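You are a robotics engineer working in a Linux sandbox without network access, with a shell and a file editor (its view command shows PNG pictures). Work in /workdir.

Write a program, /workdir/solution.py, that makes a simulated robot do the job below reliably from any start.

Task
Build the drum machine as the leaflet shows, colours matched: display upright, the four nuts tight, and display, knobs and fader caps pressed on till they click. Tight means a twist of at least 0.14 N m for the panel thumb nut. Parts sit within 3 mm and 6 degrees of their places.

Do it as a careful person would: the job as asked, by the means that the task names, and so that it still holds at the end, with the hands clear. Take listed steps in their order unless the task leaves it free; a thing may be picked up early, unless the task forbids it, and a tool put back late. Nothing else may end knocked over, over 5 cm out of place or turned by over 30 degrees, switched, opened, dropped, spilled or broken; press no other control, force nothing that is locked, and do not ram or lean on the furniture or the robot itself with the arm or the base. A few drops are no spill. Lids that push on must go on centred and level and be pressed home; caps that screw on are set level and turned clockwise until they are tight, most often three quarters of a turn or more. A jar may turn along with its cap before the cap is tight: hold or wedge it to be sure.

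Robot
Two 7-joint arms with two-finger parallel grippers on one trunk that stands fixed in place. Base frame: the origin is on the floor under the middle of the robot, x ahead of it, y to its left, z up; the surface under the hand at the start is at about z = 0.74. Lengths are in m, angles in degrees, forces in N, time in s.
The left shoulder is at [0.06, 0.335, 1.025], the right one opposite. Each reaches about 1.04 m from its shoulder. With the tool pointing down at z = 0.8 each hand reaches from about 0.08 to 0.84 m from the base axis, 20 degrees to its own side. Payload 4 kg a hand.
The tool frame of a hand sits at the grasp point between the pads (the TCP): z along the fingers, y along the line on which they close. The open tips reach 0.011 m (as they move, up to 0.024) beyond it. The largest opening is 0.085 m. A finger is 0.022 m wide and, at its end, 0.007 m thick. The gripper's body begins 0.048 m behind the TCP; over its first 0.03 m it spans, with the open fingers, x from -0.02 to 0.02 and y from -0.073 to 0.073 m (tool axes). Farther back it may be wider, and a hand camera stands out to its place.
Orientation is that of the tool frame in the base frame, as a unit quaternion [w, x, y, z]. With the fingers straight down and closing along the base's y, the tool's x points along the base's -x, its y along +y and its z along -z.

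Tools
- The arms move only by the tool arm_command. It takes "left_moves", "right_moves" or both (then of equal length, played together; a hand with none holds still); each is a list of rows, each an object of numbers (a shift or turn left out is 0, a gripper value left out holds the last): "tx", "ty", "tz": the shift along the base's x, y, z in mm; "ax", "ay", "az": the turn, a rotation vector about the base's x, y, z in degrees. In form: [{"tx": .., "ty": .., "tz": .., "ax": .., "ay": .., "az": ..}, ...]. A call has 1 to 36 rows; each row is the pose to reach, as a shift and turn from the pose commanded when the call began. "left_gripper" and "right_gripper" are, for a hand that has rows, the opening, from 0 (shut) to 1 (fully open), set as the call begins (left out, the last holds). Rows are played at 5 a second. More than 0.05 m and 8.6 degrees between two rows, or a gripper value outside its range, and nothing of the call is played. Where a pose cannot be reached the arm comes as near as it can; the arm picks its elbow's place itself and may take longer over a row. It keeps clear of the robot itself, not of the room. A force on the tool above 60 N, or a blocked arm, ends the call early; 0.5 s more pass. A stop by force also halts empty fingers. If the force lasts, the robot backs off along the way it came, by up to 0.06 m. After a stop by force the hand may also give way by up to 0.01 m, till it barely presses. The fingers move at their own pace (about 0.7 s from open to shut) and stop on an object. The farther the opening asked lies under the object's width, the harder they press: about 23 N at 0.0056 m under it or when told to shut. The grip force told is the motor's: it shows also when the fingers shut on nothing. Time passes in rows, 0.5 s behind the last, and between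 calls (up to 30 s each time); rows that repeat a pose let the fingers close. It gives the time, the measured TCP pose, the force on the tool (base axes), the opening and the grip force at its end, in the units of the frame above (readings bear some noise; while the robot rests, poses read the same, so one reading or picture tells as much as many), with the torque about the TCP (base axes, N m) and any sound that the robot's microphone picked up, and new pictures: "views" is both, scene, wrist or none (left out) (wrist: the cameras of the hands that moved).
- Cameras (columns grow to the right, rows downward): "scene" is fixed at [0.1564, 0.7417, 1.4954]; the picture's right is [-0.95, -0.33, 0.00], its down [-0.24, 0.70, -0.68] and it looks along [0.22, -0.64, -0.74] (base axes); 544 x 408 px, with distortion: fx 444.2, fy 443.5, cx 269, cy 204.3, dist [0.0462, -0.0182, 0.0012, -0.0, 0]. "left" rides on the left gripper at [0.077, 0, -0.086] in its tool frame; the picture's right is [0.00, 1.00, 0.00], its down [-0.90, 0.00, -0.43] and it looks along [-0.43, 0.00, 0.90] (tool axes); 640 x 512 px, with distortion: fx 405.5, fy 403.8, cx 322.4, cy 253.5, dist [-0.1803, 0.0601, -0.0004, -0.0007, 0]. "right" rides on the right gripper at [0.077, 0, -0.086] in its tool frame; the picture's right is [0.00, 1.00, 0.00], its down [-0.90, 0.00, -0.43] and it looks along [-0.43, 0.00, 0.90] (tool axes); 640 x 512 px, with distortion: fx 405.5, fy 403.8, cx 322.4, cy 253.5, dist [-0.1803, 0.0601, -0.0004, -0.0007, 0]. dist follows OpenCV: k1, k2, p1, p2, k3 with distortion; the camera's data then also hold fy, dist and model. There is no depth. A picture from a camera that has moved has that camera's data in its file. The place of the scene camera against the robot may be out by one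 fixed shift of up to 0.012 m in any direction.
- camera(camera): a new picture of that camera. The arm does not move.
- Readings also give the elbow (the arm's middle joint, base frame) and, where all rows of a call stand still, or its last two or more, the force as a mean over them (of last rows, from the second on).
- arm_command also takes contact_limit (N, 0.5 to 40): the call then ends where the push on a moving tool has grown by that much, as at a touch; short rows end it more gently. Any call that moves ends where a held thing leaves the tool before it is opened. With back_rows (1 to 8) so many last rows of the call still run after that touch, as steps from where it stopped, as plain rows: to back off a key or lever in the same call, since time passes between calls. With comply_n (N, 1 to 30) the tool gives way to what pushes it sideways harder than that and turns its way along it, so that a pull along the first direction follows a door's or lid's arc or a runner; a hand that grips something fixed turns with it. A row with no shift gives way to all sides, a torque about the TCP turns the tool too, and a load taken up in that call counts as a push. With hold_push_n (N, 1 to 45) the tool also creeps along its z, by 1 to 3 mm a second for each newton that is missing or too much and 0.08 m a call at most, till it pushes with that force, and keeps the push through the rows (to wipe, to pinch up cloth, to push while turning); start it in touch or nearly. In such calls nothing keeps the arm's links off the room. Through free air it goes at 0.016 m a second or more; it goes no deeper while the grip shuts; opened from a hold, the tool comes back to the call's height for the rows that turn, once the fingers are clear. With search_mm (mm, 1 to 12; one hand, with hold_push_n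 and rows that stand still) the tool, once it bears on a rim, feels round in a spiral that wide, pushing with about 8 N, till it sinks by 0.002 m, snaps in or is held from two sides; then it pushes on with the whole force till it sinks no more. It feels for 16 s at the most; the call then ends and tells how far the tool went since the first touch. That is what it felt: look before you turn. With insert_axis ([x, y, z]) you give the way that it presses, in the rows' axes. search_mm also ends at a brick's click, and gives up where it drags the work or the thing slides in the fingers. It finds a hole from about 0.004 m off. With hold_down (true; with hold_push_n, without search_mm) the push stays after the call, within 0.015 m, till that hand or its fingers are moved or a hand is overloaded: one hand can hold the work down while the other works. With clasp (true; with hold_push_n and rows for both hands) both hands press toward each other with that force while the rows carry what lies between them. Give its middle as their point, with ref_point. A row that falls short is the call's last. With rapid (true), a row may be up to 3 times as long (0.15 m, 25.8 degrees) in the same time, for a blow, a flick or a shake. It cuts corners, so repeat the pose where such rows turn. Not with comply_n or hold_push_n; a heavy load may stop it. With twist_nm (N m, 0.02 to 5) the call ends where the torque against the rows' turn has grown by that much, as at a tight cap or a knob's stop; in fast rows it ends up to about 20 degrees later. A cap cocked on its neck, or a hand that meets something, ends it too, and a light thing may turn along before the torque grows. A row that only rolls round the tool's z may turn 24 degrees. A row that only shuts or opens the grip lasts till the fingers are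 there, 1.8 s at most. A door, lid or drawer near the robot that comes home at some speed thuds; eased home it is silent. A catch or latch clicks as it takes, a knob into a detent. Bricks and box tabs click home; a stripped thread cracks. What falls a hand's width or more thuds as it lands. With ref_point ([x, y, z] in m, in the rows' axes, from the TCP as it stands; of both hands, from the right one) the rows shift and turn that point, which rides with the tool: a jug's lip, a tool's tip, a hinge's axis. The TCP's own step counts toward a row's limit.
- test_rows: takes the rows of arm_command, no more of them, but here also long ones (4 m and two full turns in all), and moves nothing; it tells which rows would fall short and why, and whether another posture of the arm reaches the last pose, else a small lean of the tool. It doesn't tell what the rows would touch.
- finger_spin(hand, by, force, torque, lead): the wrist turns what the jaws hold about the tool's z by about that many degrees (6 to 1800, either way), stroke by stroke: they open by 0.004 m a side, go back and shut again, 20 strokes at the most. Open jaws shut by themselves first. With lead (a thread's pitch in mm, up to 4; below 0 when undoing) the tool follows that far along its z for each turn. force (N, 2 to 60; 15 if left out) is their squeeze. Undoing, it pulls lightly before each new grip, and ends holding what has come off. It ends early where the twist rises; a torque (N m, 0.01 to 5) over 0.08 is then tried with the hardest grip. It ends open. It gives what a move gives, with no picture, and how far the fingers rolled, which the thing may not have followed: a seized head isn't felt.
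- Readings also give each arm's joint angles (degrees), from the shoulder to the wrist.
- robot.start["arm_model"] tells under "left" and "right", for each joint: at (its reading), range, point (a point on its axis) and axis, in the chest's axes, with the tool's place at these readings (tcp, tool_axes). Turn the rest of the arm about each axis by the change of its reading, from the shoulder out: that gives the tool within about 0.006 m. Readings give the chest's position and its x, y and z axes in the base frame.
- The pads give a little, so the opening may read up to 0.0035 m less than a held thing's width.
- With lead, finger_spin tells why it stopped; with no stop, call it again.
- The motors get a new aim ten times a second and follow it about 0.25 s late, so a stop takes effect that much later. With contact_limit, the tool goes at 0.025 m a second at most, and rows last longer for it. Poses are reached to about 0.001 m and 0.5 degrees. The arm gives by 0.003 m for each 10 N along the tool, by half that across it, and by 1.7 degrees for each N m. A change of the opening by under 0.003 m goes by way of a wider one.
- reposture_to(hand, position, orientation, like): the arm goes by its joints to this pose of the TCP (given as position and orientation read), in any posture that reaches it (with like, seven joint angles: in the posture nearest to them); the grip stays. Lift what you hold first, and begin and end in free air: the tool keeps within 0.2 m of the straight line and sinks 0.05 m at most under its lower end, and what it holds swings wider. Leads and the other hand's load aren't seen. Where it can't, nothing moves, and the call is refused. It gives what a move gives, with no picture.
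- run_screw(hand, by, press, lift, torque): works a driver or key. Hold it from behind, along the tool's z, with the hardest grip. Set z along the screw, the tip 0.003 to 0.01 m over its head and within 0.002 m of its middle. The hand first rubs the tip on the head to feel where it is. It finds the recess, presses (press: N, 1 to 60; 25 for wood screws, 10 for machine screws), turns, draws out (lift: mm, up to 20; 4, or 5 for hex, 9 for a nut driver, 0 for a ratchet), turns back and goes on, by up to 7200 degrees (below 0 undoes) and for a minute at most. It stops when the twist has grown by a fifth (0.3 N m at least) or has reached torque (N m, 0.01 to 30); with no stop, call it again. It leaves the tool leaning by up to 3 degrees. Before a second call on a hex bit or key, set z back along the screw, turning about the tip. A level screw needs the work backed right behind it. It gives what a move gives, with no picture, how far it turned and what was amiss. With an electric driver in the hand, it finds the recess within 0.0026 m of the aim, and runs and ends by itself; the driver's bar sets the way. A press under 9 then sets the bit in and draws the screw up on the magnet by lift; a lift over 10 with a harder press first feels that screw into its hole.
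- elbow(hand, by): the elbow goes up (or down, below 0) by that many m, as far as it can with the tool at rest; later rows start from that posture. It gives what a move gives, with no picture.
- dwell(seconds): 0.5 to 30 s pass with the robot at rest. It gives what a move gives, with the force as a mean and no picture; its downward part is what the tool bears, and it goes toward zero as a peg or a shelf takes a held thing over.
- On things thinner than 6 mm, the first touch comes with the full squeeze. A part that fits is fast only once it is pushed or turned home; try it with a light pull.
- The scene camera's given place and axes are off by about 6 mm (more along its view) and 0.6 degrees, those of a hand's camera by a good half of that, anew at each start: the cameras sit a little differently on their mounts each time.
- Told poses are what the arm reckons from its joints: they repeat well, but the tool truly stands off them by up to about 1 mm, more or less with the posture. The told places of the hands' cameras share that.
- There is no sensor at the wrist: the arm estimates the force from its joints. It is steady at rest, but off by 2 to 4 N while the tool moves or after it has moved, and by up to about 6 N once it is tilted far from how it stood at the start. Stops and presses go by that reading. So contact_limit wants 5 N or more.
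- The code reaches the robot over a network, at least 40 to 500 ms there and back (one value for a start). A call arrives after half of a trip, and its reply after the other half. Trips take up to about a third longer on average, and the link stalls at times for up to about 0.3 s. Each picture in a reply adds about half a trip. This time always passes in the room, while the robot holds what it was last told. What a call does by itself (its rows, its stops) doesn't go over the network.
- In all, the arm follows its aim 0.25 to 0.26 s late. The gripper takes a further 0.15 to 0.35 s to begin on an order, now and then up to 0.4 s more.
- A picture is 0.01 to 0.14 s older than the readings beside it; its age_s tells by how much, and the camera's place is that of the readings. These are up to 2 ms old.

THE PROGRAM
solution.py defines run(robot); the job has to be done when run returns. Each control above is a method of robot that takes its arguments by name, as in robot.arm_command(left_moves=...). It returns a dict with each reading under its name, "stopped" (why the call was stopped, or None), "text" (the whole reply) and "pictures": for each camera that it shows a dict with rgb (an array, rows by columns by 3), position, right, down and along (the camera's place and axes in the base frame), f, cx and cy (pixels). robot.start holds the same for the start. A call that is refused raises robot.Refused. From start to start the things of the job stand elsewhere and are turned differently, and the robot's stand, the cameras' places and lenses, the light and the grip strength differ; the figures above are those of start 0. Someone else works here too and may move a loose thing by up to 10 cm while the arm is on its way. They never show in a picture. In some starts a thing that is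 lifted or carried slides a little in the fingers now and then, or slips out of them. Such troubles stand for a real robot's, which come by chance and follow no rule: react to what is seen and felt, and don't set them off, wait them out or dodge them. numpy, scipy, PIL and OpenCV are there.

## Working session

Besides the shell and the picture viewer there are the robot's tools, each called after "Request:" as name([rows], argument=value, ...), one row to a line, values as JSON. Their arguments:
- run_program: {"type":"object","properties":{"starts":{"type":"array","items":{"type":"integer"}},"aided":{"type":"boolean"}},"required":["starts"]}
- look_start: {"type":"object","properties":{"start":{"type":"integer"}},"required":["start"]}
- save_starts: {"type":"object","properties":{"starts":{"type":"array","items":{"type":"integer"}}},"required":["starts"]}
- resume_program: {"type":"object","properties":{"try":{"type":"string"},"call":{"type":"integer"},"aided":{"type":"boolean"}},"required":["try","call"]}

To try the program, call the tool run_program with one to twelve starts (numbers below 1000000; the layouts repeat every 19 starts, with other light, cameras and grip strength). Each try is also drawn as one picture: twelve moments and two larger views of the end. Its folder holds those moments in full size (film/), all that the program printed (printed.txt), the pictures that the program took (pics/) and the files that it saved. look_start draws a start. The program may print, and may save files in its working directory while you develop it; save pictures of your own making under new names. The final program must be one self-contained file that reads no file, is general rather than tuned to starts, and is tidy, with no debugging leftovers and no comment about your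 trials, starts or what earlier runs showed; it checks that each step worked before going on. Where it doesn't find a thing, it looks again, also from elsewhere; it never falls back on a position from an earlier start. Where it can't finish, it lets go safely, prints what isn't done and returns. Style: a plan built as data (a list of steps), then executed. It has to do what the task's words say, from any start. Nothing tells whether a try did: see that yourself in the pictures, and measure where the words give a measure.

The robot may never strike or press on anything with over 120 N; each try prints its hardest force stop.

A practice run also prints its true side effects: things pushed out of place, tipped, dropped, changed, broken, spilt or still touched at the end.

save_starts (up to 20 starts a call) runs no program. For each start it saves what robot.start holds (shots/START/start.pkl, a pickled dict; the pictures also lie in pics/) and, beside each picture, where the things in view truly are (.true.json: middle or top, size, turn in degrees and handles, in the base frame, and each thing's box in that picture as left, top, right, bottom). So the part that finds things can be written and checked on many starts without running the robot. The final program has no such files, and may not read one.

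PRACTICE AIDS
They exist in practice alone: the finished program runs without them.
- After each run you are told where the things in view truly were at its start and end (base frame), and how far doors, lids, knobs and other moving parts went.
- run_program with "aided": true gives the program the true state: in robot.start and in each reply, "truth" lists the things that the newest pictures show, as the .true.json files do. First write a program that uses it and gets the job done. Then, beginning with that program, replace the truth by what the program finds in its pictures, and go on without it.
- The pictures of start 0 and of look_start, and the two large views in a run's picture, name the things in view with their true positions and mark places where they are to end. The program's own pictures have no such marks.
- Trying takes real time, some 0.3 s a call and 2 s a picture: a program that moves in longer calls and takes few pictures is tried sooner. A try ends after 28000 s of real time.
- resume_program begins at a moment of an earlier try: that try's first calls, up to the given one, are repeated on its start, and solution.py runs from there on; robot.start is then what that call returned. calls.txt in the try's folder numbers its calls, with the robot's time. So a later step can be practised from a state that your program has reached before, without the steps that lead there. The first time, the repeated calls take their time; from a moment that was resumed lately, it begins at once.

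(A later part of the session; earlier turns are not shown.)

```bash
cd /workdir; cat src/40_bench.py
```

```text
# ---------------------------------------------------------------- what is known of the bench

AREA = np.array([[0.10, -0.75], [1.00, 0.85]])


def lattice(low, high, step):
    """Points (rows along x, columns along y) that cover a rectangle, at height 0."""
    xs, ys = (np.arange(a, b, step) for a, b in zip(low, high))
    return np.stack(np.broadcast_arrays(xs[:, None], ys[None], 0.0), -1)


def disc(diameter):
    return cv2.getStructuringElement(cv2.MORPH_ELLIPSE, (int(diameter) | 1,) * 2)


def cleaned(mask, close=1, trim=1):
    mask = cv2.morphologyEx(mask.astype(np.uint8), cv2.MORPH_CLOSE, disc(close))
    return cv2.morphologyEx(mask, cv2.MORPH_OPEN, disc(trim)) > 0


def patches(mask):
    """The connected patches of a mask, the largest first."""
    count, names, stats, _ = cv2.connectedComponentsWithStats(mask.astype(np.uint8), connectivity=4)
    return [names == k for k in 1 + np.argsort(-stats[1:, cv2.CC_STAT_AREA])]


def tally(points, readings):
    """For each point, in how many pictures it has each label."""
    votes = np.zeros(points.shape[:-1] + (len(LABELS),), np.float32)
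    for labels in readings:
        votes += labels[..., None] == LABELS
    votes[..., UNSEEN] = 0.1
    return votes


def rectangle(points, z):
    """The pose (x along the long side, pointing to the robot's right) and the sides of the rectangle round the points."""
    corners = cv2.boxPoints(cv2.minAreaRect((points[:, :2] / MM).astype(np.float32))) * MM
    long, short = sorted((corners[1] - corners[0], corners[2] - corners[1]), key=lambda side: -side @ side)
    yaw = np.degrees(np.arctan2(long[1], long[0])) % 180 - 180
    return frame(turn(Z, yaw), (*corners.mean(0), z)), np.linalg.norm([long, short], axis=1)


class Bench:
    STEP = 0.003

    def __init__(self):
        self.table = 0.74
        self.mat, self.ends, self.clutter = None, None, None
        self.large, self.rests, self.parts = {}, {}, []
        self.front = np.eye(4)      # turns the case's axes so that its lettered wall is the front one

    def overview(self, views):
        points = lattice(*AREA, self.STEP) + Z * (self.table + 0.008)
        return points, tally(points, (view.labels_at(points) for view in views))

    def find_table(self, views):
        """Finds the mat, the table's edges, and where other large things stand on the table."""
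        points, votes = self.overview(views)
        labels = votes.argmax(-1)
        found = patches(cleaned(labels == BLUE_MAT, 1, 2))
        if not found:
            raise Setback("the mat is not in sight")
        pose, _ = rectangle(points[found[0]], self.table + MAT_HEIGHT)
        self.mat = Thing(MAT, track(views, MAT.shape, pose, WIDE_FIT[1:], FLAT)[0])
        inside = carry(inverse(self.mat.pose), points)[..., :2]
        half = MAT.size[:2] / 2
        self.ends = np.zeros((2, 2))
        for axis, (side, sign) in itertools.product((0, 1), enumerate((-1, 1))):
            beyond = sign * inside[..., axis] - half[axis]
            band = (np.abs(inside[..., 1 - axis]) < half[1 - axis]) & (beyond > 0.006) & (labels != UNSEEN)
            strip = (beyond[band] / self.STEP).astype(int)
            bare = np.flatnonzero(np.bincount(strip, labels[band] == BLACK, 1) > 0.6 * np.bincount(strip, None, 1))
            self.ends[side, axis] = sign * (half[axis] + (bare[0] * self.STEP if len(bare) else 1.0))
        other = (votes[..., WOOD] < 0.5 * votes.sum(-1)) & self.on_table(points, 0.01) & ~self.mat.spans(points, 0.012)
        self.clutter = cleaned(cleaned(other, 1, 3), 7, 17)

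    def on_table(self, points, margin=0.0):
        inside = carry(inverse(self.mat.pose), points)[..., :2]
        return ((inside > self.ends[0] + margin) & (inside < self.ends[1] - margin)).all(-1)

    def is_cluttered(self, points):
        cells = np.clip(((points[..., :2] - AREA[0]) / self.STEP).round().astype(int), 0, np.array(self.clutter.shape) - 1)
        return self.clutter[cells[..., 0], cells[..., 1]]

    def find_large(self, kind, views):
        """Finds case, board or panel by colour and size, and by its edges how it lies."""
        points, votes = self.overview(views)
        mask = (votes[..., kind.colours].sum(-1) > 0.4 * votes.sum(-1)) & self.on_table(points, 0.005) & self.mat.spans(points, 0.1)
        thing = self.large.get(kind)
        if kind is CASE:
            z, yaws, stiffness = self.mat.pose[2, 3], (0,), FLAT
        else:
            z, yaws, stiffness = thing.pose[2, 3] if thing else self.mat.pose[2, 3] + 0.015, (0, 180), FREE
        starts = [thing.pose] if thing else []
        for patch in patches(cleaned(mask, 13 if kind is PANEL else 5, 13))[:3]:
            pose, sides = rectangle(points[patch], z)
            if np.abs(sides - kind.size[:2]).max() < 0.06:
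                starts += [pose @ frame(turn(Z, yaw), (x, y, 0)) for x, y, yaw in itertools.product((0, -0.007, 0.007), (0, -0.007, 0.007), yaws)]
        best, score = None, 0.33
        for pose in starts:
            view = max(views, key=lambda view: view.shows(carry(pose, kind.shape.points[::20])).sum())
            if score < 0.6:
                fit = track([view], kind.shape, pose, WIDE_FIT[1:], stiffness, self.near(thing) if thing else ())
                best, score = fit if fit[1] > score else (best, score)
        if best is None:
            raise Setback(f"the {kind.name} is not in sight")
        if thing is None:
            self.large[kind] = Thing(kind, best)
            self.rests.update({kind: Thing(RAILS[kind], level(best))} if kind in RAILS else {})
        elif kind is CASE and gap(best, thing.pose)[1] > 90:
            self.relocate(thing, best @ frame(turn(Z, 180)))
        else:
            self.relocate(thing, level(best) if thing.fitted else best)

    def known(self, without=None):
        return [thing for thing in [*self.large.values(), *self.parts] if thing.kind and thing is not without]

    def near(self, thing):
        """The known things that may stand before this one in a picture."""
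        return [other for other in self.known(thing) if other.spans(thing.place, 0.04) or (thing.kind and thing.spans(other.place, 0.04))]

    @property
    def assembly(self):
        """The case and what has been fitted to it."""
        return [thing for thing in self.known() if thing.fitted or thing.kind is CASE]

    @property
    def deck(self):
        """The uppermost of case, board and panel in the assembly."""
        return max((thing for thing in self.assembly if thing.kind not in SMALL_KINDS), key=lambda thing: thing.pose[2, 3])

    @property
    def ceiling(self):
        """The height of the tallest thing on the mat."""
        return max([self.table + 0.053] + [carry(thing.pose, thing.kind.shape.corners)[:, 2].max() for thing in self.known()])

    def relocate(self, thing, pose):
        """Gives the thing a new pose; what is joined to it goes along."""
        change = pose @ inverse(thing.pose)
        for other in self.assembly if thing in self.assembly else [thing]:
            other.pose = change @ other.pose

    def follow(self, thing, views, leeway, held=()):
        """Brings the pose of a large thing up to date with these pictures; tells whether they show it within the leeway."""
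        reaches, standing = WIDE_FIT if leeway > 0.005 else WIDE_FIT[2:], thing in self.assembly
        pose, score = track(views, thing.kind.shape, thing.pose, reaches, LEVEL if standing else FREE, [*held, *self.near(thing)])
        found = score > 0.38 and gap(pose, thing.pose)[0] < leeway and not (standing and abs(pose[2, 3] - thing.pose[2, 3]) > 0.0035)
        if found:
            self.relocate(thing, pose)
        return found

    def floor(self, points, margin=0.0):
        """The height of the flat thing that a small part would lie on at these points."""
        heights = np.where(self.mat.spans(points, margin), self.mat.pose[2, 3], self.table)
        for thing in self.large.values():
            heights = np.where(thing.spans(points, margin), np.maximum(heights, thing.pose[2, 3]), heights)
        return heights

    def evidence(self, view, points, without=None):
        """The labels at these points, with all plain ground as BLUE_MAT and all that is accounted for as UNSEEN."""
        flat = points.reshape(-1, 3)
        labels = view.labels_at(flat)

        def sunk(points, z):
            return points + (points - view.eye) * ((z - points[:, 2]) / (points[:, 2] - view.eye[2]))[:, None]

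        labels[labels == WOOD] = BLUE_MAT
        labels[(labels <= BLACK) & ~self.on_table(sunk(flat, self.table), 0.002)] = UNSEEN
        for thing in self.known(without):
            index = np.flatnonzero((labels != BLUE_MAT) & (labels != UNSEEN) & thing.spans(flat, 0.05))
            here, shape = flat[index], thing.kind.shape
            ground = sunk(here, self.floor(here) + 0.0003)
            if thing.kind in RAILS:
                plain = np.isin(labels[index], thing.kind.colours + (OTHER,))
                labels[index[plain & thing.covers(sunk(here, self.table), view.eye)]] = BLUE_MAT
                covered = thing.covers(sunk(here, thing.pose[2, 3] - 0.0004), view.eye, shape.solids[1:] + shape.marks)
                covered &= thing.pose[2, 3] > ground[:, 2] - 0.004
                covered |= thing.covers(ground, view.eye, shape.solids[1:])
            else:
                covered = thing.covers(ground, view.eye)
            if thing.kind is CASE:
                covered &= np.isin(labels[index], CASE.colours + (CREAM,)) | thing.spans(here, -0.005)
            labels[index[covered]] = UNSEEN
        return labels.reshape(points.shape[:-1])

    def spot_parts(self, views, low, high, step):
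        """Notes each patch of colour in this rectangle that nothing known accounts for."""
        points = lattice(low, high, step)
        points[..., 2] = self.floor(points) + 0.009
        votes = tally(points, (self.evidence(view, points) for view in views))
        seen = votes[..., OTHER:].sum(-1)
        raised = (votes[..., BLUE_MAT] < 0.5 * seen) & self.on_table(points, -0.008) & ~self.is_cluttered(points)
        raised &= self.mat.spans(points, 0.16)
        colours = np.where(votes[..., RED:].sum(-1) >= 0.3 * seen, RED + votes[..., RED:].argmax(-1), BLACK)

        def judged(part):
            cell = tuple(((part.place[:2] - low) / step).round().astype(int))
            return all(5 <= k < size - 5 for k, size in zip(cell, seen.shape)) and seen[cell] > 0

        self.parts = [part for part in self.parts if part.kind or not judged(part)]
        for colour in range(BLACK, BLUE + 1):
            for patch in patches(cleaned(raised & (colours == colour), 0.002 / step, 0.007 / step)):
                breadth = np.sqrt(patch.sum()) * step
                share = votes[patch][:, colour].sum() / seen[patch].sum()
                part = Thing(None, shift(*points[patch].mean(0)), colour, breadth)
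                long, short = rectangle(points[patch], 0)[1]
                if 0.009 < breadth < 0.07 and long < 3 * short and share > 0.2 and judged(part):
                    self.parts.append(part)
```

```bash
cd /workdir; cat src/42_recognise.py src/45_relief.py src/50_arm.py
```

```text
# ---------------------------------------------------------------- telling what a small part is, and how it lies

@cache
def attitudes(kind):
    """Rotations spread over all the ways in which a part can lie."""
    spins = [0] if kind.turns is None else range(0, min(180, 360 // len(kind.turns)), 15)
    found = []
    for slope in np.linspace(0, 180, 9)[:9 if kind in (PAD, NUT) else 5]:
        for bearing in np.linspace(0, 360, max(1, round(16 * np.sin(np.radians(slope)))), endpoint=False):
            found += [turn(Z, bearing) @ turn(Y, slope) @ turn(Z, spin) for spin in spins]
    return np.array(found)


def lookalikes(kind, pose):
    """The poses in which the part fills about the same room."""
    turns = {PAD: [], NUT: [(X, 180)], KNOB: [(X, 180)], CAP: [(X, 180)],
             DISPLAY: [(X, 180), (Y, 180), (Z, 180), (X, 90), (X, -90), (Y + Z, 180), (Y - Z, 180)]}[kind]
    return [pose] + [pose @ shift(*kind.middle) @ frame(turn(*about)) @ shift(*-kind.middle) for about in turns]


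def signs_seen(views, kind, pose):
    """From -1 to 1: how well the marks on the part's top and underside agree with this pose."""
    agreement, weights = 0.0, 0.3
    for view, sign in itertools.product(views, kind.signs):
        inner, outer = (carry(pose, at_height(patch, sign.z)) for patch in (sign.inner, sign.outer))
        facing = unit(view.eye - inner.mean(0)) @ pose[:3, 2] * (1 if sign.z else -1)
        if facing > 0.2 and view.shows(np.r_[inner, outer]).all():
            tint, light = view.balanced
            image = np.ascontiguousarray(tint[..., 0]) if sign.redness else light
            first, second = (view.sample(image, view.project(points)[None]).mean() for points in (inner, outer))
            share = (first - second) / sign.contrast if sign.contrast else 1 - abs(first - second) / (0.15 if sign.redness else 0.4)
            agreement += facing * (2 * np.clip(share, 0, 1) - 1)
            weights += facing
    return agreement / weights


class Sighting:
    """What a few close pictures show round one place, each laid out on the level plane through it."""
    STEP, HALF = 0.001, 0.042

    def __init__(self, bench, views, part):
        self.bench, self.views, self.place = bench, views, part.place
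        self.low = self.place[:2] - self.HALF
        points = lattice(self.low, self.place[:2] + self.HALF, self.STEP) + Z * self.place[2]
        self.labels = [bench.evidence(view, points, part) for view in views]
        self.lights = [view.sample(view.balanced[1], view.project(points)) for view in views]
        self.neighbours = bench.near(part)
        self.core = np.linalg.norm(points - self.place, axis=-1) < 0.012

    def colours(self):
        """The colours that fill a fair share of the place."""
        counts = np.bincount(np.concatenate([labels[self.core] for labels in self.labels]), minlength=len(LABELS))
        return [colour for colour in range(BLACK, BLUE + 1) if counts[colour] > 0.12 * counts[OTHER:].sum()]

    def votes(self, kind, colour):
        """For each picture, how much each cell speaks for or against being that part."""
        worth = np.full(len(LABELS), -0.6, np.float32)
        worth[[UNSEEN, OTHER, CREAM, BLUE_MAT]] = 0, 0.1, -0.1, -1
        worth[{NUT: [ORANGE], DISPLAY: [RED, ORANGE]}.get(kind, [BLACK])] = 0.1 if kind in (NUT, DISPLAY) else -0.2
        worth[colour] = 1
        votes = [worth[labels] for labels in self.labels]
        if colour == BLACK:
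            for cells, labels, light in zip(votes, self.labels, self.lights):
                cells[labels == BLUE_MAT] = np.clip((-0.8 - light[labels == BLUE_MAT]) / 0.35, -1, 0.6)
        return votes

    def support(self, votes, corners):
        """The votes within the outline of each of these sets of corners."""
        totals = np.zeros(len(corners))
        for view, cells in zip(self.views, votes):
            rays = corners - view.eye
            flat = view.eye[:2] + rays[..., :2] * (self.place[2] - view.eye[2]) / rays[..., 2:]
            for k, points in enumerate((16 * (flat - self.low)[..., ::-1] / self.STEP).astype(np.int32)):
                mask = cv2.fillConvexPoly(np.zeros_like(cells), cv2.convexHull(points), 1.0, shift=4)
                totals[k] += cells.ravel() @ mask.ravel()
        return totals

    def climb(self, votes, kind, centre, rot, steps):
        """Shifts and turns the part while that gains votes."""
        corners = kind.shape.corners - kind.middle
        for distance, angle in steps:
            moves = [(np.zeros(3), np.eye(3))] + [(axis * distance, np.eye(3)) for axis in (X, Y, Z, -X, -Y, -Z)]
            moves += [(np.zeros(3), turn(axis, angle)) for axis in (X, Y, Z, -X, -Y, -Z) if angle]
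            for _ in range(8):
                totals = self.support(votes, np.array([corners @ (spin @ rot).T + centre + way for way, spin in moves]))
                way, spin = moves[totals.argmax()]
                centre, rot = centre + way, spin @ rot
                if not totals.argmax():
                    break
        return totals.max(), centre, rot

    def outlines(self, kind, colour):
        """A few poses in which the part's outline fits the patch of this colour, with their votes."""
        votes, corners = self.votes(kind, colour), kind.shape.corners - kind.middle
        rots, centre = attitudes(kind), self.place
        some = rots[::1 if kind.turns is None else 5]
        for distance in (0.003, 0.0015):
            rot = some[self.support(votes, corners @ some.transpose(0, 2, 1) + centre).argmax()]
            centre = self.climb(votes, kind, centre, rot, ((distance, 0),))[1]
        totals = self.support(votes, corners @ rots.transpose(0, 2, 1) + centre)
        upright = np.argmax(np.where(rots[:, 2, 2] > 0.99, totals, -np.inf))
        chosen = []
        for k in [upright, *np.argsort(-totals)]:
            if len(chosen) < 4 and all(abs(rots[k][:, 2] @ rots[other][:, 2]) < 0.8 for other in chosen):
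                chosen.append(k)
        found = [self.climb(votes, kind, centre, rots[k], ((0.0015, 10), (0.0007, 5))) for k in chosen]
        found.append(self.climb(votes, kind, centre, rots[upright], ((0.0007, 0),)))
        return [(total, kind, colour, frame(rot, at - rot @ kind.middle)) for total, at, rot in found]

    def judge(self, kind, colour, pose, most):
        """Fits the edges from this pose on; gives a merit and the part."""
        pose, edges = track(self.views, kind.shape, pose, (5, 3, 2, 1.5), FREE, self.neighbours)
        corners = carry(pose, kind.shape.corners)
        filled = self.support(self.votes(kind, colour), corners[None])[0] / most
        sunk = (self.bench.floor(corners, -0.003) - corners[:, 2]).max()
        afloat = (corners[:, 2] - self.bench.floor(corners, 0.003)).min()
        merit = filled + edges + 0.25 * signs_seen(self.views, kind, pose) - np.clip((max(sunk, afloat) - 0.0012) / 0.008, 0, 0.35)
        return merit, edges, Thing(kind, pose, colour)

    def verdicts(self):
        guesses = [guess for colour in self.colours() for kind in SMALL_KINDS if colour in kind.colours for guess in self.outlines(kind, colour)]
        most = max((guess[0] for guess in guesses), default=0)
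        verdicts, tried = [], []
        for total, kind, colour, guess in sorted(guesses, key=lambda guess: -guess[0]):
            for pose in lookalikes(kind, guess) if total > max(0.8 * most, 60 * len(self.views)) else ():
                if not any(kind is other and alike(kind, pose, earlier, 0.002, 9) for other, earlier in tried):
                    tried.append((kind, pose))
                    verdicts.append(self.judge(kind, colour, pose, most))
        return sorted(verdicts, key=lambda verdict: -verdict[0])

    def recognise(self):
        """The small part that explains the pictures best, or None; and whether that is beyond doubt."""
        verdicts = self.verdicts()
        if not verdicts:
            return None, True
        merit, edges, part = verdicts[0]
        if merit < 1.1 or edges < 0.24:
            return None, False
        rivals = [other for other, _, rival in verdicts if rival.kind is not part.kind or not alike(part.kind, part.pose, rival.pose, 0.003, 12)]
        part.pose, part.breadth = squared_up(part.kind, part.pose), np.sqrt(part.kind.size[:2].prod())
        return part, edges > 0.35 and merit - max(rivals, default=0) > 0.15


def squared_up(kind, pose):
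    """The pose set level if it nearly is; a round part is also turned so that its x is level."""
    if tilt(pose) < 7:
        rot = level(pose)[:3, :3]
    elif kind.turns is None:
        across = unit(np.cross(Z, pose[:3, 2]))
        rot = np.c_[across, np.cross(pose[:3, 2], across), pose[:3, 2]]
    else:
        rot = pose[:3, :3]
    return frame(rot, carry(pose, kind.middle) - rot @ kind.middle)


def alike(kind, a, b, distance, angle):
    """Whether two poses of a part differ by no more than this, its symmetry aside."""
    if kind.turns is None:
        off = tilt(inverse(a) @ b)
    else:
        off = min(gap(a @ frame(turn(Z, spin)), b)[1] for spin in kind.turns)
    return off < angle and np.linalg.norm(carry(a, kind.middle) - carry(b, kind.middle)) < distance


# ---------------------------------------------------------------- room for the hand

class Relief:
    """The height of all that is known, seen from above, with a cell for each mm."""

    def __init__(self, bench, without=None, bold=False):
        size = tuple(((AREA[1] - AREA[0]) / MM).round().astype(int)[::-1])
        slope = 2 * bench.STEP * cv2.distanceTransform(bench.clutter.astype(np.uint8), cv2.DIST_L2, 3)
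        self.heights = bench.table + cv2.resize(np.where(bench.clutter, np.minimum(0.02 + slope, 0.3), 0), size).astype(np.float32)
        things = [bench.mat, *bench.rests.values(), *bench.known(without)]
        bodies = [carry(thing.pose, solid.corners) for thing in things for solid in thing.kind.shape.solids]
        for part in bench.parts:
            if part.kind is None and part is not without:
                bodies.append(at_height(circle(1.3 * part.breadth / MM + 4), 14) + part.place)
        for corners in sorted(bodies, key=lambda corners: corners[:, 2].max()):
            outline = cv2.convexHull((16 * (corners[:, 1::-1] - AREA[0, ::-1]) / MM).astype(np.int32))
            cv2.fillConvexPoly(self.heights, outline, float(corners[:, 2].max()), shift=4)
        self.close = (cv2.erode if bold else cv2.dilate)(self.heights, disc(3))
        self.wide = cv2.dilate(self.heights, disc(7 if bold else 15))

    def under(self, points, heights):
        cells = np.clip(((points[..., :2] - AREA[0]) / MM).round().astype(int), 0, np.array(heights.shape) - 1)
        return heights[cells[..., 0], cells[..., 1]]

    def clearance(self, tool, width):
        """How far the hand stays over everything at this pose and opening."""
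        fingers, body = (carry(tool, points) for points in finger_skins(round(width / MM)))
        return min((fingers[:, 2] - self.under(fingers, self.close)).min(), (body[:, 2] - self.under(body, self.wide)).min() - 0.004)


# ---------------------------------------------------------------- the arms

DOWN = np.diag([-1.0, 1.0, -1.0])
EASY_POSTURE = np.array([0.0, 30, -15, 90, 0, 60, 0])
ROLL_END = 165
FELL_SHORT = "the arm fell short"


def downward(pos, yaw=0.0, pitch=0.0):
    """A tool pose that points down. At yaw 0 the camera is on the robot's side; a pitch lowers it."""
    return frame(turn(Z, yaw) @ turn(Y, -pitch) @ DOWN, pos)


class Arm:
    def __init__(self, robot, name):
        self.robot, self.name = robot, name
        self.side = 1 if name == "left" else -1
        start, model = robot.start, robot.start["arm_model"][name]
        chest = frame(np.array(start["chest axes"]).T, start["chest position"])
        self.zero, self.limits = np.array(model["at"]), np.array(model["range"])
        self.pivots, self.axes = carry(chest, model["point"]), unit(model["axis"]) @ chest[:3, :3].T
        self.home = chest @ frame(Rotation.from_matrix(np.array(model["tool_axes"]).T).as_matrix(), model["tcp"])
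        self.shoulder, self.length = self.pivots[1], np.linalg.norm(self.home[:3, 3] - self.pivots[5])
        self.solved, self.snaps = {}, 0
        self.pairs, self.bias, self.aim = [], np.zeros(3), np.eye(4)
        self.mount_error, self.cast = np.eye(4), np.zeros(2)
        self.read(start)
        self.aim, self.steady = self.pose, 3

    def align(self, told, camera):
        """Fits the camera's place on the tool, and the fixed shift between the told places of the two."""
        self.pairs.append((told, camera))
        slopes = np.concatenate([np.c_[tool[:3, :3], np.eye(3)] for tool, _ in self.pairs] + [np.diag([0, 0, 0, 0.2, 0.2, 1])[3:]])
        ways = np.concatenate([(eye - tool)[:3, 3] for tool, eye in self.pairs] + [np.zeros(3)])
        place, bias = np.linalg.lstsq(slopes, ways, rcond=None)[0].reshape(2, 3)
        rot = Rotation.from_matrix([tool[:3, :3].T @ eye[:3, :3] for tool, eye in self.pairs]).mean().as_matrix()
        self.mount, self.aim, self.bias = frame(rot, place), shift(*bias - self.bias) @ self.aim, bias

    def read(self, reply):
        w, x, y, z = reply[f"{self.name}_orientation"]
        told = frame(Rotation.from_quat([x, y, z, w]).as_matrix(), reply[f"{self.name}_position"])
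        if self.name in reply["pictures"]:
            self.align(told, camera_frame(reply["pictures"][self.name]))
        self.pose = shift(*self.bias) @ told
        self.joints = np.array(reply[f"{self.name}_joint angles"])
        self.force = np.array(reply[f"{self.name}_contact_force"])
        self.width = reply[f"{self.name}_grip_width"]
        self.snaps += any(line.startswith("heard") and ("snap" in line or "click" in line) for line in reply["text"].splitlines())
        self.reply = reply

    def call(self, control, **arguments):
        try:
            self.read(getattr(self.robot, control)(**arguments))
        except self.robot.Refused as refusal:
            raise Setback(f"{control} was refused: {refusal}") from None
        if "left the tool" in self.reply["text"]:
            self.aim, self.steady = self.pose, 0
            raise Setback("what the hand held has slipped out")

    def chain(self, joints):
        """The tool's pose, and each joint's pivot and axis, at these joint angles."""
        total, pivots, axes = np.eye(4), [], []
        for pivot, axis, angle in zip(self.pivots, self.axes, np.radians(joints - self.zero)):
            pivots.append(carry(total, pivot))
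            axes.append(total[:3, :3] @ axis)
            rot = cv2.Rodrigues(axis * angle)[0]
            total = total @ frame(rot, pivot - rot @ pivot)
        return total @ self.home, np.array(pivots), np.array(axes)

    def wrist(self, pose):
        return pose[:3, 3] - pose[:3, 2] * self.length

    def stretch(self, pose):
        return np.linalg.norm(self.wrist(pose) - self.shoulder)

    def reaches(self, pose):
        """Whether the wrist is neither too far from the shoulder, nor too near to it or to the trunk."""
        x, y, _ = self.wrist(pose)
        return 0.262 < self.stretch(pose) < 0.722 and (x > 0.16 or y * self.side > 0.5)

    def facing(self, point):
        """The yaw that puts the camera on the far side of this point, with the wrist in the middle of its range."""
        return np.degrees(np.arctan2(point[1] - self.shoulder[1], point[0] - self.shoulder[0])) + 180

    def at_ease(self, pose):
        """The pose shifted, on its level, away from the ends of the arm's reach."""
        way = self.wrist(pose) - self.shoulder
        radius, most = np.linalg.norm(way[:2]), np.sqrt(max(0.12, 0.70 ** 2 - way[2] ** 2))
        return shift(*way[:2] * (np.clip(radius, 0.29, most) / radius - 1)) @ pose

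    def solve(self, tip, axis):
        """Joint angles with the elbow up that put the TCP and the tool's z there, and the pose that they give."""
        joints = EASY_POSTURE.copy()
        for count in range(60):
            tool, pivots, axes = self.chain(joints)
            error = np.r_[tip - tool[:3, 3], 0.3 * np.cross(tool[:3, 2], axis)]
            if np.linalg.norm(error) < 3e-4 and count > 8:
                return joints, tool
            swing = axes - np.outer(axes @ tool[:3, 2], tool[:3, 2])
            slopes = np.c_[np.cross(axes, tool[:3, 3] - pivots), 0.3 * swing][:6].T
            solver = slopes.T @ np.linalg.inv(slopes @ slopes.T + 1e-5 * np.eye(6))
            wish = np.radians(EASY_POSTURE - joints)[:6] * [0, 0, 0.5, 0, 0.05, 0] * (count < 12)
            step = solver @ (error - slopes @ wish) + wish
            joints[:6] += np.degrees(step / max(1, np.abs(step).max() / 0.35))
        return None

    def posture(self, pose, reserve=0):
        """Joint angles that reach the pose well within the limits, and so many degrees more, or None."""
        if not self.reaches(pose):
            return None
        key = tuple((pose[:3, 2:] * [100, 250]).round().ravel())
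        if key not in self.solved:
            self.solved[key] = self.solve(pose[:3, 3], pose[:3, 2])
        if self.solved[key] is None:
            return None
        joints, tool = self.solved[key]
        joints = np.r_[joints[:6], self.side * heading(inverse(tool) @ pose)]
        margins = np.array([3, 3, 3, 2, 3, 3, 10]) + reserve
        return joints if ((joints > self.limits[:, 0] + margins) & (joints < self.limits[:, 1] - margins)).all() else None

    @staticmethod
    def is_plain(joints):
        """Whether the elbow is up and the wrist well bent, so that straight moves go smoothly."""
        return joints[1] < 85 and abs(joints[2]) < 100 and abs(joints[4]) < 70 and joints[5] > 12

    def vantage(self, point, distance, yaw, pitch=0.0):
        """The tool pose from which the point shows in the upper, free part of the picture."""
        pose = downward((0, 0, 0), yaw, pitch)
        return shift(*(point - carry(pose @ self.mount, unit([0, -0.2, 1]) * distance))) @ pose

    def swing_to(self, pose, joints):
        """Goes to the pose by the joints, in the posture nearest to these."""
        x, y, z, w = Rotation.from_matrix(pose[:3, :3]).as_quat()
        self.call("reposture_to", hand=self.name, position=(pose[:3, 3] - self.bias).tolist(), orientation=[w, x, y, z], like=joints.tolist())
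        self.aim, self.steady = self.pose, 1

    def route(self, start, end, joints):
        """Poses between these two that turn the way round for which the wrist has room; `joints` is the last posture."""
        roll = self.side * (joints[6] - self.joints[6])
        unrolled = end @ frame(turn(Z, -roll))

        def between(share):
            return blend(start, unrolled, share) @ frame(turn(Z, roll * share))

        count = int(max(gap(start, end)[0] / 0.045, 20 * gap(start, between(0.05))[1] / 8)) + 1
        return [between(k / count) for k in range(count + 1)]

    def path(self, poses, stride):
        path, last = [], self.aim
        for pose in poses:
            distance, angle = gap(last, pose)
            only_roll = distance < 5e-4 and last[:3, 2] @ pose[:3, 2] > 1 - 1e-7
            count = int(max(1, np.ceil(distance / stride), np.ceil(angle / (22 if only_roll else 8.4))))
            path += [blend(last, pose, (k + 1) / count) for k in range(count)]
            last = pose
        return path

    def rows(self, path):
        rows, last = [], np.zeros(3)
        for pose in path:
            spin = turn_vector(pose[:3, :3] @ self.aim[:3, :3].T)
            last = min(spin, spin - 360 * unit(spin), key=lambda option: np.linalg.norm(option - last))
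            rows.append(dict(zip(("tx", "ty", "tz", "ax", "ay", "az"), np.r_[(pose[:3, 3] - self.aim[:3, 3]) / MM, last].tolist())))
        return rows

    def go(self, *poses, width=None, stride=0.048, look=False, **options):
        """Moves through the poses; gives the reason for a stop, or None."""
        path, stop = self.path(poses or [self.aim], stride), None
        while path and not stop:
            part, path = path[:36], path[36:]
            order = {f"{self.name}_moves": self.rows(part)}
            if width is not None:
                order[f"{self.name}_gripper"] = float(np.clip(width / STROKE, 0, 1))
            if look and not path:
                order["views"] = "wrist"
            self.call("arm_command", **order, **options)
            stop = self.follow(part[-1], "hold_push_n" in options)
        return stop

    def follow(self, wanted, pressing):
        """Keeps track of the commanded pose, round which the readings scatter; gives the reason for a stop, or None."""
        distance, angle = gap(wanted, self.pose)
        short = not pressing and (distance > (0.009 if self.steady else 0.02) or angle > 4)
        stop = self.reply["stopped"] or (FELL_SHORT if short else None)
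        if stop or pressing:
            self.aim, self.steady = self.pose, 0
        elif np.linalg.norm(self.force) > 7:
            self.aim = wanted
        else:
            self.steady = 1 if distance > 0.002 or angle > 1 else min(self.steady + 1, 6)
            self.aim = nudge(wanted, twist_of(inverse(wanted) @ self.pose) / self.steady)
        return stop

    def move(self, *poses, **options):
        """Moves through free air."""
        stop = self.go(*poses, **options)
        if stop:
            raise Setback(stop)

    def feel(self, *poses, stride=0.005):
        """Moves slowly through the poses till it touches something."""
        for _ in range(2):
            stop = self.go(*poses, stride=stride, contact_limit=9)
            poses = poses[-1:]
            if not stop or gap(self.pose, poses[0])[0] < 0.0015:
                break

    def push(self, force, **options):
        """Presses along the tool with this force."""
        self.go(*[self.aim] * 8, hold_push_n=force, **options)

    def view(self):
        return View(self.reply["pictures"][self.name], self)

    def look(self, pose, **options):
        """Moves to the pose, comes to rest and takes a picture."""
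        self.move(pose, pose, pose, look=True, **options)
        return self.view()

    def roll(self, by, **options):
        """Rolls the tool about its z, clockwise as seen from behind; gives the reason for a stop, or None."""
        count = int(abs(by) / 21) + 1
        return self.go(*(self.aim @ frame(turn(Z, by * (k + 1) / count)) for k in range(count)), **options)

    def stroke(self, opening, torque):
        """Turns what lies between the jaws as far as the wrist goes; gives the angle, or 0 if it resists."""
        self.move(width=opening)
        self.roll(-ROLL_END - self.side * self.joints[6])
        self.move(width=0)
        by = min(ROLL_END - self.side * self.joints[6], 2 * ROLL_END)
        return 0 if self.roll(by, twist_nm=torque) else by

    def spin(self, by, torque):
        """Screws on what lies between the jaws; tells whether the twist rose to the torque."""
        self.call("finger_spin", hand=self.name, by=by, force=25, torque=torque, lead=THREAD_PITCH)
        self.aim, self.steady = self.pose, 0
        return "twist" in (self.reply["stopped"] or "")
```

```bash
cd /workdir; cat src/60_rig.py src/70_grips.py
```

```text
# ---------------------------------------------------------------- getting about, and looking

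class Rig:
    """Both arms at the bench. One works at a time; the other waits at its side."""

    def __init__(self, robot):
        self.bench = Bench()
        self.arms = [Arm(robot, name) for name in HANDS]
        self.parked, self.overview = set(), []
        self.studied, self.decoys = [], []      # places that were looked at closely, and those where nothing was
        self.shunned = []                       # tool poses at which a grip has failed

    def raised(self, pose, extra=0.0):
        """The pose raised till the hand and what it holds clear everything on the mat."""
        lowest = min(carry(pose, points)[:, 2].min() for points in finger_skins(20))
        return shift(z=max(0.0, self.bench.ceiling + 0.02 + extra - lowest)) @ pose

    def overhead(self, arm, pose, extra=0.0):
        """The pose raised, and drawn back from the leaflet and from the ends of the arm's reach."""
        pose = self.raised(pose, extra)
        if self.bench.mat and pose[2, 3] < self.bench.table + 0.28:
            farthest = max(pose[0, 3], arm.wrist(pose)[0] - 0.05)
            pose = shift(x=min(0.0, self.bench.mat.pose[0, 3] + 0.10 - farthest)) @ pose
        return arm.at_ease(pose)

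    def travel(self, arm, pose, **options):
        """Takes the hand up, over everything, and straight down to the pose."""
        joints = arm.posture(pose)
        if joints is None:
            raise Setback("the place is out of reach")
        ending = [self.raised(pose)] * 2 + [blend(self.raised(pose), pose, 0.6)] + [pose] * 3
        if arm.is_plain(arm.joints) and arm.is_plain(joints):
            way = arm.route(self.overhead(arm, arm.aim), self.overhead(arm, pose), joints)
            stop = arm.go(self.raised(arm.aim), *(self.overhead(arm, step) for step in way), *ending, **options)
            if stop is None:
                return
            if stop != FELL_SHORT:
                raise Setback(stop)
        stop = arm.go(self.raised(arm.aim), self.overhead(arm, arm.aim, 0.06))
        if stop not in (None, FELL_SHORT):
            raise Setback(stop)
        arm.swing_to(self.overhead(arm, pose, 0.06), joints)
        arm.move(*ending, **options)

    def park(self, arm):
        if arm not in self.parked:
            self.travel(arm, downward((0.30, 0.58 * arm.side, self.bench.table + 0.29), 180 + 45 * arm.side))
            self.parked.add(arm)

    def look_from(self, arm, pose, width=None):
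        """Takes this hand to the pose, with the other out of the way, and gives its picture."""
        for other in self.arms:
            if other is not arm:
                self.park(other)
        self.parked.discard(arm)
        self.travel(arm, pose, width=width, look=True)
        return arm.view()

    def arms_for(self, *points):
        """The arms, the best one for working at these points first."""
        def strain(arm):
            stretches = np.array([arm.stretch(downward(point + Z * 0.03)) for point in points])
            return 100 * np.maximum(np.abs(stretches - 0.485) - 0.215, 0).sum() + 0.5 * (arm in self.parked) + stretches.mean()
        return sorted(self.arms, key=strain)

    def outlooks(self, point, distance, rolls, arms):
        """An arm, and poses of it that differ by a roll of the wrist and show the point from as many sides."""
        relief = Relief(self.bench)
        for lean, arm, extra in itertools.product((0, -10, 10, -20, 20, -30, 30, -40), arms, (0, 0.02, 0.04, 0.07)):
            middle = downward(point, arm.facing(point), lean) @ shift(z=-distance - extra)
            sense = 1 if arm.side * arm.joints[6] * rolls[0] > 0 else -1
            poses = [middle @ frame(turn(Z, sense * roll)) for roll in rolls]
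            if all(arm.posture(pose) is not None and relief.clearance(pose, STROKE) > 0.012 for pose in poses):
                return arm, poses
        raise Setback("no hand can look at that place")

    def look_round(self, point, distance, rolls, arms):
        """Pictures of the point from several sides, each taken when it is asked for."""
        arm, poses = self.outlooks(point, distance, rolls, arms)
        yield self.look_from(arm, poses[0], STROKE)
        for pose in poses[1:]:
            yield arm.look(pose)

    def survey(self, offset=(0.0, 0.0)):
        """Takes pictures of the whole working area from high up, and finds the large things in them."""
        self.overview = []
        for arm in sorted(self.arms, key=lambda arm: arm in self.parked):
            views = []
            for x, y in ((0.66, 0.14), (0.36, 0.14), (0.36, 0.43), (0.66, 0.43)):
                point = np.array([x + offset[0], arm.side * y + offset[1], self.bench.table])
                views.append(self.look_from(arm, arm.at_ease(arm.vantage(point, 0.43, 180, 0 if x < 0.5 else -20)), STROKE))
            arm.cast = find_cast(views)
            self.overview += views
        self.bench.find_table(self.overview)
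        loose = [kind for kind in (BOARD, PANEL, CASE) if self.bench.large.get(kind) not in self.bench.assembly]
        for kind in loose:
            self.bench.find_large(kind, self.overview)
        deck = self.bench.deck
        if not any(deck.spans(self.bench.large[kind].place, 0.05) for kind in loose):
            self.bench.find_large(deck.kind, self.overview)

    def take_stock(self):
        """Notes where small parts lie in the pictures of the last survey."""
        for view in self.overview:
            view.refresh()
        self.bench.find_table(self.overview)
        self.bench.find_large(self.bench.deck.kind, self.overview)
        self.bench.spot_parts(self.overview, *AREA, 0.002)

    def tune_camera(self, hand):
        """Calibrates that hand's camera on the board or the panel, whichever lies nearer."""
        arm = self.arms[HANDS.index(hand)]
        thing = min((self.bench.large[kind] for kind in RAILS), key=lambda thing: np.linalg.norm(thing.place - arm.shoulder))
        point, views = thing.pose[:3, 3], []
        for roll, distance, pitch in ((-135, 0.14, 0), (-70, 0.12, 15), (0, 0.09, -12), (70, 0.10, 0), (135, 0.13, 15)):
            poses = [downward(point, arm.facing(point), lean) @ frame(turn(Z, roll) @ turn(Y, -pitch)) @ shift(z=-distance)
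                     for lean in (0, -10, -20, -30)]
            views += [self.look_from(arm, pose, STROKE) for pose in [pose for pose in poses if arm.posture(pose) is not None][:1]]
        fits = [track([view], thing.kind.shape, thing.pose, (28, 20) + WIDE_FIT) for view in views]
        good = [(view, pose) for view, (pose, score) in zip(views, fits) if score > 0.45]
        if len(good) < 3 or max(gap(pose, good[0][1])[0] for _, pose in good) > 0.02:
            self.survey()
            raise Setback(f"the {thing.kind.name} is not where it was")
        thing.pose = calibrate(arm, [view for view, _ in good], thing.kind.shape, [pose for _, pose in good])
        self.bench.rests[thing.kind].pose = level(thing.pose)

    def measure(self, thing, arms):
        """Looks at a large thing from opposite sides, to learn just where it is now, and where the case under it is."""
        case = self.bench.large[CASE]
        for again in (False, True):
            views = list(self.look_round(thing.pose[:3, 3], 0.13, (-90, 0, 90), arms))
            if self.bench.follow(thing, views, 0.04):
                if thing not in self.bench.assembly and case.spans(thing.place):
                    self.bench.follow(case, views, 0.01)
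                return
            if not again:
                self.survey()
        raise Setback(f"the {thing.kind.name} cannot be made out")

    def search_near(self, point):
        """Looks for small parts round a place where one was moved or dropped."""
        views = list(self.look_round(np.r_[point[:2], self.bench.table], 0.24, (-90, 0, 90), self.arms_for(point)))
        self.bench.spot_parts(views, point[:2] - 0.17, point[:2] + 0.17, 0.0015)

    def study(self, patch, arms):
        """Looks closely at a patch of colour. Gives the part that lies there, which is then known, or None."""
        views, place, deck = [], patch.place, self.bench.deck
        earlier = sum(np.linalg.norm(place - other) < 0.015 for other in self.studied)
        rolls, distance = ((-60, 60, 150), (-125, -5, 115))[earlier % 2], (0.055, 0.07)[earlier // 2 % 2]
        self.studied.append(place)
        self.decoys.append(place)
        for view in self.look_round(place, distance, rolls, arms):
            views.append(view)
            if len(views) > 1:
                if deck.spans(place):
                    self.bench.follow(deck, views, 0.005)
                part, sure = Sighting(self.bench, views, patch).recognise()
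                if sure:
                    break
        self.bench.parts.remove(patch)
        if part:
            self.decoys.pop()
            self.bench.parts = [other for other in self.bench.parts if other.fitted or np.linalg.norm(other.place - part.place) > 0.01]
            self.bench.parts.append(part)
        self.bench.spot_parts(views, place[:2] - 0.06, place[:2] + 0.06, 0.0012)
        if part is None and sure:
            self.decoys.pop()
            self.search_near(place)
            self.decoys.append(place)
        return part

    def is_decoy(self, part):
        """Whether this is a patch at which a close look has found nothing."""
        return part.kind is None and any(np.linalg.norm(part.place - decoy) < 0.006 for decoy in self.decoys)

    def candidates(self, kind, colour, goal, leeway):
        """The loose parts and patches that may be such a part, the likeliest and nearest first."""
        def unlikeness(part):
            if part.kind:
                return -1 if part.kind is kind and part.colour == colour else np.inf
            if self.is_decoy(part):
                return np.inf
            return 3 * abs(np.log(part.breadth / np.sqrt(kind.size[:2].prod()))) + 2 * (part.colour != colour)

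        parts = [part for part in self.bench.parts if not part.fitted and unlikeness(part) < leeway]
        return sorted(parts, key=lambda part: unlikeness(part) + np.linalg.norm(part.place - goal))

    def find(self, kind, colour, goal):
        """A loose part of this kind and colour, looked at closely. Looks again, and from elsewhere, till there is one."""
        for leeway, offset in ((1.3, None), (3.0, None), (3.0, (0.0, 0.0)), (6.0, (0.03, -0.06))):
            if offset:
                self.survey(offset)
                self.take_stock()
                self.decoys.clear()
            for _ in range(10):
                parts = self.candidates(kind, colour, goal, leeway)
                if not parts:
                    break
                if parts[0].kind:
                    return parts[0]
                self.study(parts[0], self.arms_for(parts[0].place, goal))
        raise Setback(f"no {kind.name} of that colour is in sight")

    def lettering(self, case):
        """Whether the wall that is the front one in this pose of the case bears the name."""
        first, last, y, z = NAME_ON_CASE
        wall = carry(case, at_height(np.c_[np.arange(first, last, 0.5), np.full(2 * (last - first), y)], z))
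        before = wall.mean(0) - 0.05 * case[:3, 1]
        for view in self.look_round(before, 0.075, (-130, -40, 40, 130), self.arms_for(before)):
            if unit(view.eye - wall.mean(0)) @ -case[:3, 1] > 0.3 and view.shows(wall).mean() > 0.7:
                light = view.sample(view.balanced[1], view.project(wall[view.shows(wall)])[None])[0]
                return np.median(np.ptp(np.lib.stride_tricks.sliding_window_view(light, 14), axis=1)) > 0.22
        raise Setback("the wall of the case cannot be seen")


# ---------------------------------------------------------------- choosing hand and grip

STANDOFF, HOVER = 0.05, 0.032       # how far off the hand looks before it takes a thing, and before it seats one
SPARE, TIGHT_SPARE = 0.008, 0.0045  # how much wider than the thing the jaws stand
LEAST_ROOM, LONGEST_DROP, STEEPEST = 0.0008, 0.0045, 56
HOLDS = [(depth * MM, slide * MM) for depth in (5, 3, 1.5) for slide in (0, 3, -3, 6, -6)]


@dataclass(eq=False)
class Grip:
    pose: np.ndarray        # of the tool, in the thing's frame
    width: float            # between the jaws when they hold
    span: float             # of all that they have to pass
    cost: float = 0.0

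    def holds_at(self, width):
        return max(0.0012, self.width - 0.003) < width < self.span + 0.002


@dataclass
class Visit:
    """The hand at one pose."""
    cost: float
    opening: float
    roll: float


@dataclass
class Move:
    thing: Thing
    arm: Arm
    grip: Grip
    take: Visit
    give: Visit
    goal: np.ndarray
    seating: bool
    lifted: bool = False

    @property
    def cost(self):
        rolling = abs(self.take.roll - self.arm.joints[6]) + abs(self.give.roll - self.take.roll)
        return self.grip.cost + self.take.cost + self.give.cost + rolling / 300


@cache
def square_grips(kind):
    """The grips from straight above, with which a thing can go into its place."""
    best = next(iter(kind.grips.values()))
    return [Grip(frame(turn(Z, spin) @ DOWN, np.array(kind.tips) * MM + Z * (tip_reach(width) + lift)), width, width,
                 600 * lift + (width != best))
            for spin, width in kind.grips.items() for lift in ((0, 0.0025) if kind in SMALL_KINDS else (0,))]


@cache
def slanted_holds(kind, upward):
    """Ways to hold a small part and lay it flat, with its z up (1), level (0) or down (-1).

    Each is the tool's rotation in the part's frame, the width between the jaws, and the part's rotation as it then lies.
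    """
    jaws = [(turn(Z, spin) @ DOWN, width) for spin, width in kind.grips.items()]
    jaws += [(turn(X, side) @ DOWN, kind.size[2]) for side in (-90, 90)]
    found = []
    for (base, width), quarter in itertools.product(jaws, range(0, 360, 90)):
        lying = DOWN @ turn(Y, quarter) @ base.T
        if round(lying[2, 2]) == upward:
            found += [(base @ turn(Y, lean - quarter), width, lying) for lean in np.arange(-45, 53, 7.5)]
    return found


def slanted_grips(kind, rot, width, lying):
    """Grips in this direction, the deepest first, each with the part's pose over the spot where it is let go."""
    corners = kind.shape.corners
    across = corners @ rot[:, 1]
    centre = kind.core + rot[:, 1] * ((across.max() + across.min()) / 2 - kind.core @ rot[:, 1])
    flange = kind.shape.points[np.abs((kind.shape.points - centre) @ rot[:, 1]) > width / 2 + 0.0015]
    laid = frame(lying, -lying @ kind.middle)
    foot = carry(laid, corners)[:, 2].min()
    for depth, slide in HOLDS:
        grip = Grip(frame(rot, centre + rot @ [slide, 0, depth - tip_reach(width)]), width, np.ptp(across))
        x, _, z = carry(inverse(grip.pose), flange).T
        tips = carry(laid @ grip.pose, finger_skins(round(width / MM))[0])[:, 2].min()
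        drop = max(0.0005, foot - tips + 1.5 * LEAST_ROOM)
        if drop < LONGEST_DROP and not ((np.abs(x) < 0.011) & (z < tip_reach(width) + 0.0008)).any():
            yield grip, shift(z=drop - foot) @ laid


def lean_of(tool):
    return 180 - tilt(tool)


class Planner:
    """Plans the way of one thing to its place, by way of stops on the mat where no single grip will do.

    It makes no stop at points for which `reserved` is true. A bold one leaves no room to spare round the fingers.
    """

    def __init__(self, rig, thing, reserved=None, bold=False):
        self.rig, self.thing, self.kind = rig, thing, thing.kind
        self.reserved, self.least = reserved, 0.0 if bold else LEAST_ROOM
        self.relief, self.rooms, self.visits = Relief(rig.bench, thing, bold), {}, {}

    def room(self, tool, grip):
        """How much the jaws can stand wider than the thing on the way to this pose, or None."""
        if self.relief.clearance(tool, grip.width) > self.least:
            for spare in (SPARE + 0.006, SPARE, TIGHT_SPARE):
                if all(self.relief.clearance(tool @ shift(z=-back), grip.span + spare) > self.least for back in (0, 0.012, 0.028)):
                    return spare
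        return None

    def judge(self, arm, tool, grip, back, key):
        poses = tool, tool @ shift(z=-back), shift(z=HOVER) @ tool
        if lean_of(tool) > STEEPEST or not all(map(arm.reaches, poses)):
            return None
        if key not in self.rooms:
            self.rooms[key] = self.room(tool, grip)
        spare = self.rooms[key]
        postures = [arm.posture(pose, 3) for pose in poses] if spare else [None]
        if any(joints is None for joints in postures):
            return None
        cost = 0.5 * (spare <= SPARE) + (spare < SPARE) + 2 * (not all(map(arm.is_plain, postures))) + 0.4 * (arm in self.rig.parked)
        cost += 25 * max(0.0, abs(arm.stretch(tool) - 0.49) - 0.19)
        cost += 3 * sum(np.less(gap(tool, other), (0.008, 25)).all() for other in self.rig.shunned)
        return Visit(cost, grip.span + min(spare, SPARE), postures[0][6])

    def visit(self, arm, tool, grip, back):
        """What it takes to bring the hand to this pose from that far back, or None if that can't be done."""
        key = (np.round(tool, 4) + 0.0).tobytes(), grip.width, grip.span
        if (arm, key) not in self.visits:
            self.visits[arm, key] = self.judge(arm, tool, grip, back, key)
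        return self.visits[arm, key]

    def direct(self, pose, seat):
        """The easiest move from this pose right into the seat, or None."""
        goals = [seat @ frame(turn(Z, spin)) for spin in self.kind.turns or range(0, 360, 30)]
        moves = []
        for arm, grip in itertools.product(self.rig.arms, square_grips(self.kind)):
            take = self.visit(arm, pose @ grip.pose, grip, STANDOFF)
            for goal in goals if take else ():
                give = self.visit(arm, goal @ shift(z=self.kind.rest) @ grip.pose, grip, HOVER)
                if give:
                    moves.append(Move(self.thing, arm, grip, take, give, goal, True))
        return min(moves, key=lambda move: move.cost, default=None)

    @cached_property
    def spots(self):
        """Free places on the mat; the roomy ones near the part and near the robot's middle come first."""
        bench = self.rig.bench
        points = lattice(*AREA, 0.004) + Z * bench.mat.pose[2, 3]
        bare = np.abs(self.relief.under(points, self.relief.close) - points[..., 2]) < 0.0005
        if self.reserved:
            bare &= ~self.reserved(points)
        room = 0.004 * cv2.distanceTransform(bare.astype(np.uint8), cv2.DIST_L2, 5)
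        wanted = (self.thing.place + 2 * np.array([0.40, 0.0, points[0, 0, 2]])) / 3
        merit = np.where(room > 0.024, 12 * np.minimum(room, 0.045) - np.linalg.norm(points - wanted, axis=-1), -np.inf)
        found = []
        while len(found) < 6 and merit.max() > -np.inf:
            found.append(points.reshape(-1, 3)[merit.argmax()])
            merit[np.linalg.norm(points - found[-1], axis=-1) < 0.07] = -np.inf
        return found

    def takes(self, pose, hold):
        """The deepest grip of this hold for which there is room, the part's pose as it is let go, and the hands that can."""
        for grip, laid in slanted_grips(self.kind, *hold):
            tool = pose @ grip.pose
            if not any(arm.reaches(tool) for arm in self.rig.arms):
                break
            visits = [(arm, self.visit(arm, tool, grip, STANDOFF)) for arm in self.rig.arms]
            found = [(arm, grip, visit, laid) for arm, visit in visits if visit]
            if found:
                return found
        return []

    def detours(self, pose, upward):
        """Hold by hold, the gentlest first, and spot by spot: the moves that lay the part there, the easiest first."""
        def hardship(hold):
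            rot, _, lying = hold
            taken = pose[:3, :3] @ rot
            if lean_of(taken) > STEEPEST or abs(taken[2, 1]) > 0.5:
                return np.inf
            spoilt = sum(gap(frame(taken, pose[:3, 3]), other)[1] < 25 for other in failed)
            return max(lean_of(taken), lean_of(lying @ rot)) / 30 + 4 * abs(taken[2, 1]) + 0.5 * abs(rot[2, 1]) + spoilt

        failed = [other for other in self.rig.shunned if gap(other, pose)[0] < 0.04]
        holds = [(hardship(hold), hold) for hold in slanted_holds(self.kind, upward)]
        for _, hold in sorted((pair for pair in holds if pair[0] < np.inf), key=lambda pair: pair[0]):
            takes = self.takes(pose, hold)
            for spot in self.spots if takes else ():
                moves = []
                for (arm, grip, take, laid), yaw in itertools.product(takes, range(0, 360, 30)):
                    goal = frame(turn(Z, yaw), spot) @ laid
                    moves.append(Move(self.thing, arm, grip, take, self.visit(arm, goal @ grip.pose, grip, STANDOFF), goal, False))
                if any(move.give for move in moves):
                    yield sorted((move for move in moves if move.give), key=lambda move: move.cost)

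    def righting(self, pose, seat):
        """A move that stands the part upright, at a spot from which it can go right into the seat; or None."""
        choices = itertools.islice(self.detours(pose, 1), 12)
        return next((moves[0] for moves in choices if self.direct(moves[0].goal, seat)), None)

    def tipping(self, pose, seat):
        """A move that lays the part on its side, turned so that it is easy to stand upright from there; or None."""
        for moves in itertools.islice(self.detours(pose, 0), 8):
            pairs = [(move, self.righting(move.goal, seat)) for move in moves]
            if any(second for _, second in pairs):
                return min((pair for pair in pairs if pair[1]), key=lambda pair: pair[0].cost + 2 * pair[1].cost)[0]
        return None

    def removal(self):
        """A move that takes the part to a free spot, as nearly as it lies as may be; or None."""
        pose = self.thing.pose
        ways = sorted((1, 0, -1), key=lambda upward: abs(upward - pose[2, 2]))
        return next((moves[0] for upward in ways for moves in self.detours(pose, upward)), None)

    def refuge(self, move):
        """Where to set down the thing that is in the hand: on a free spot, or else where it came from."""
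        if not move.seating:
            return move.goal
        spots = self.spots if self.kind in SMALL_KINDS else []
        goals = (frame(turn(Z, yaw), spot) for spot in spots for yaw in range(0, 360, 30))
        return next((goal for goal in goals if self.visit(move.arm, goal @ move.grip.pose, move.grip, STANDOFF)), self.thing.pose)

    def can_seat(self, seat):
        """Whether there is room at the seat for a hand with the thing."""
        return self.direct(seat @ shift(z=self.kind.rest), seat) is not None

    def next_move(self, seat):
        """The first move of the way to the seat with the fewest stops, or None."""
        pose = self.thing.pose
        move = self.direct(pose, seat)
        if move is None and self.kind in SMALL_KINDS and self.can_seat(seat):
            return self.righting(pose, seat) or self.tipping(pose, seat) or self.removal()
        return move
```

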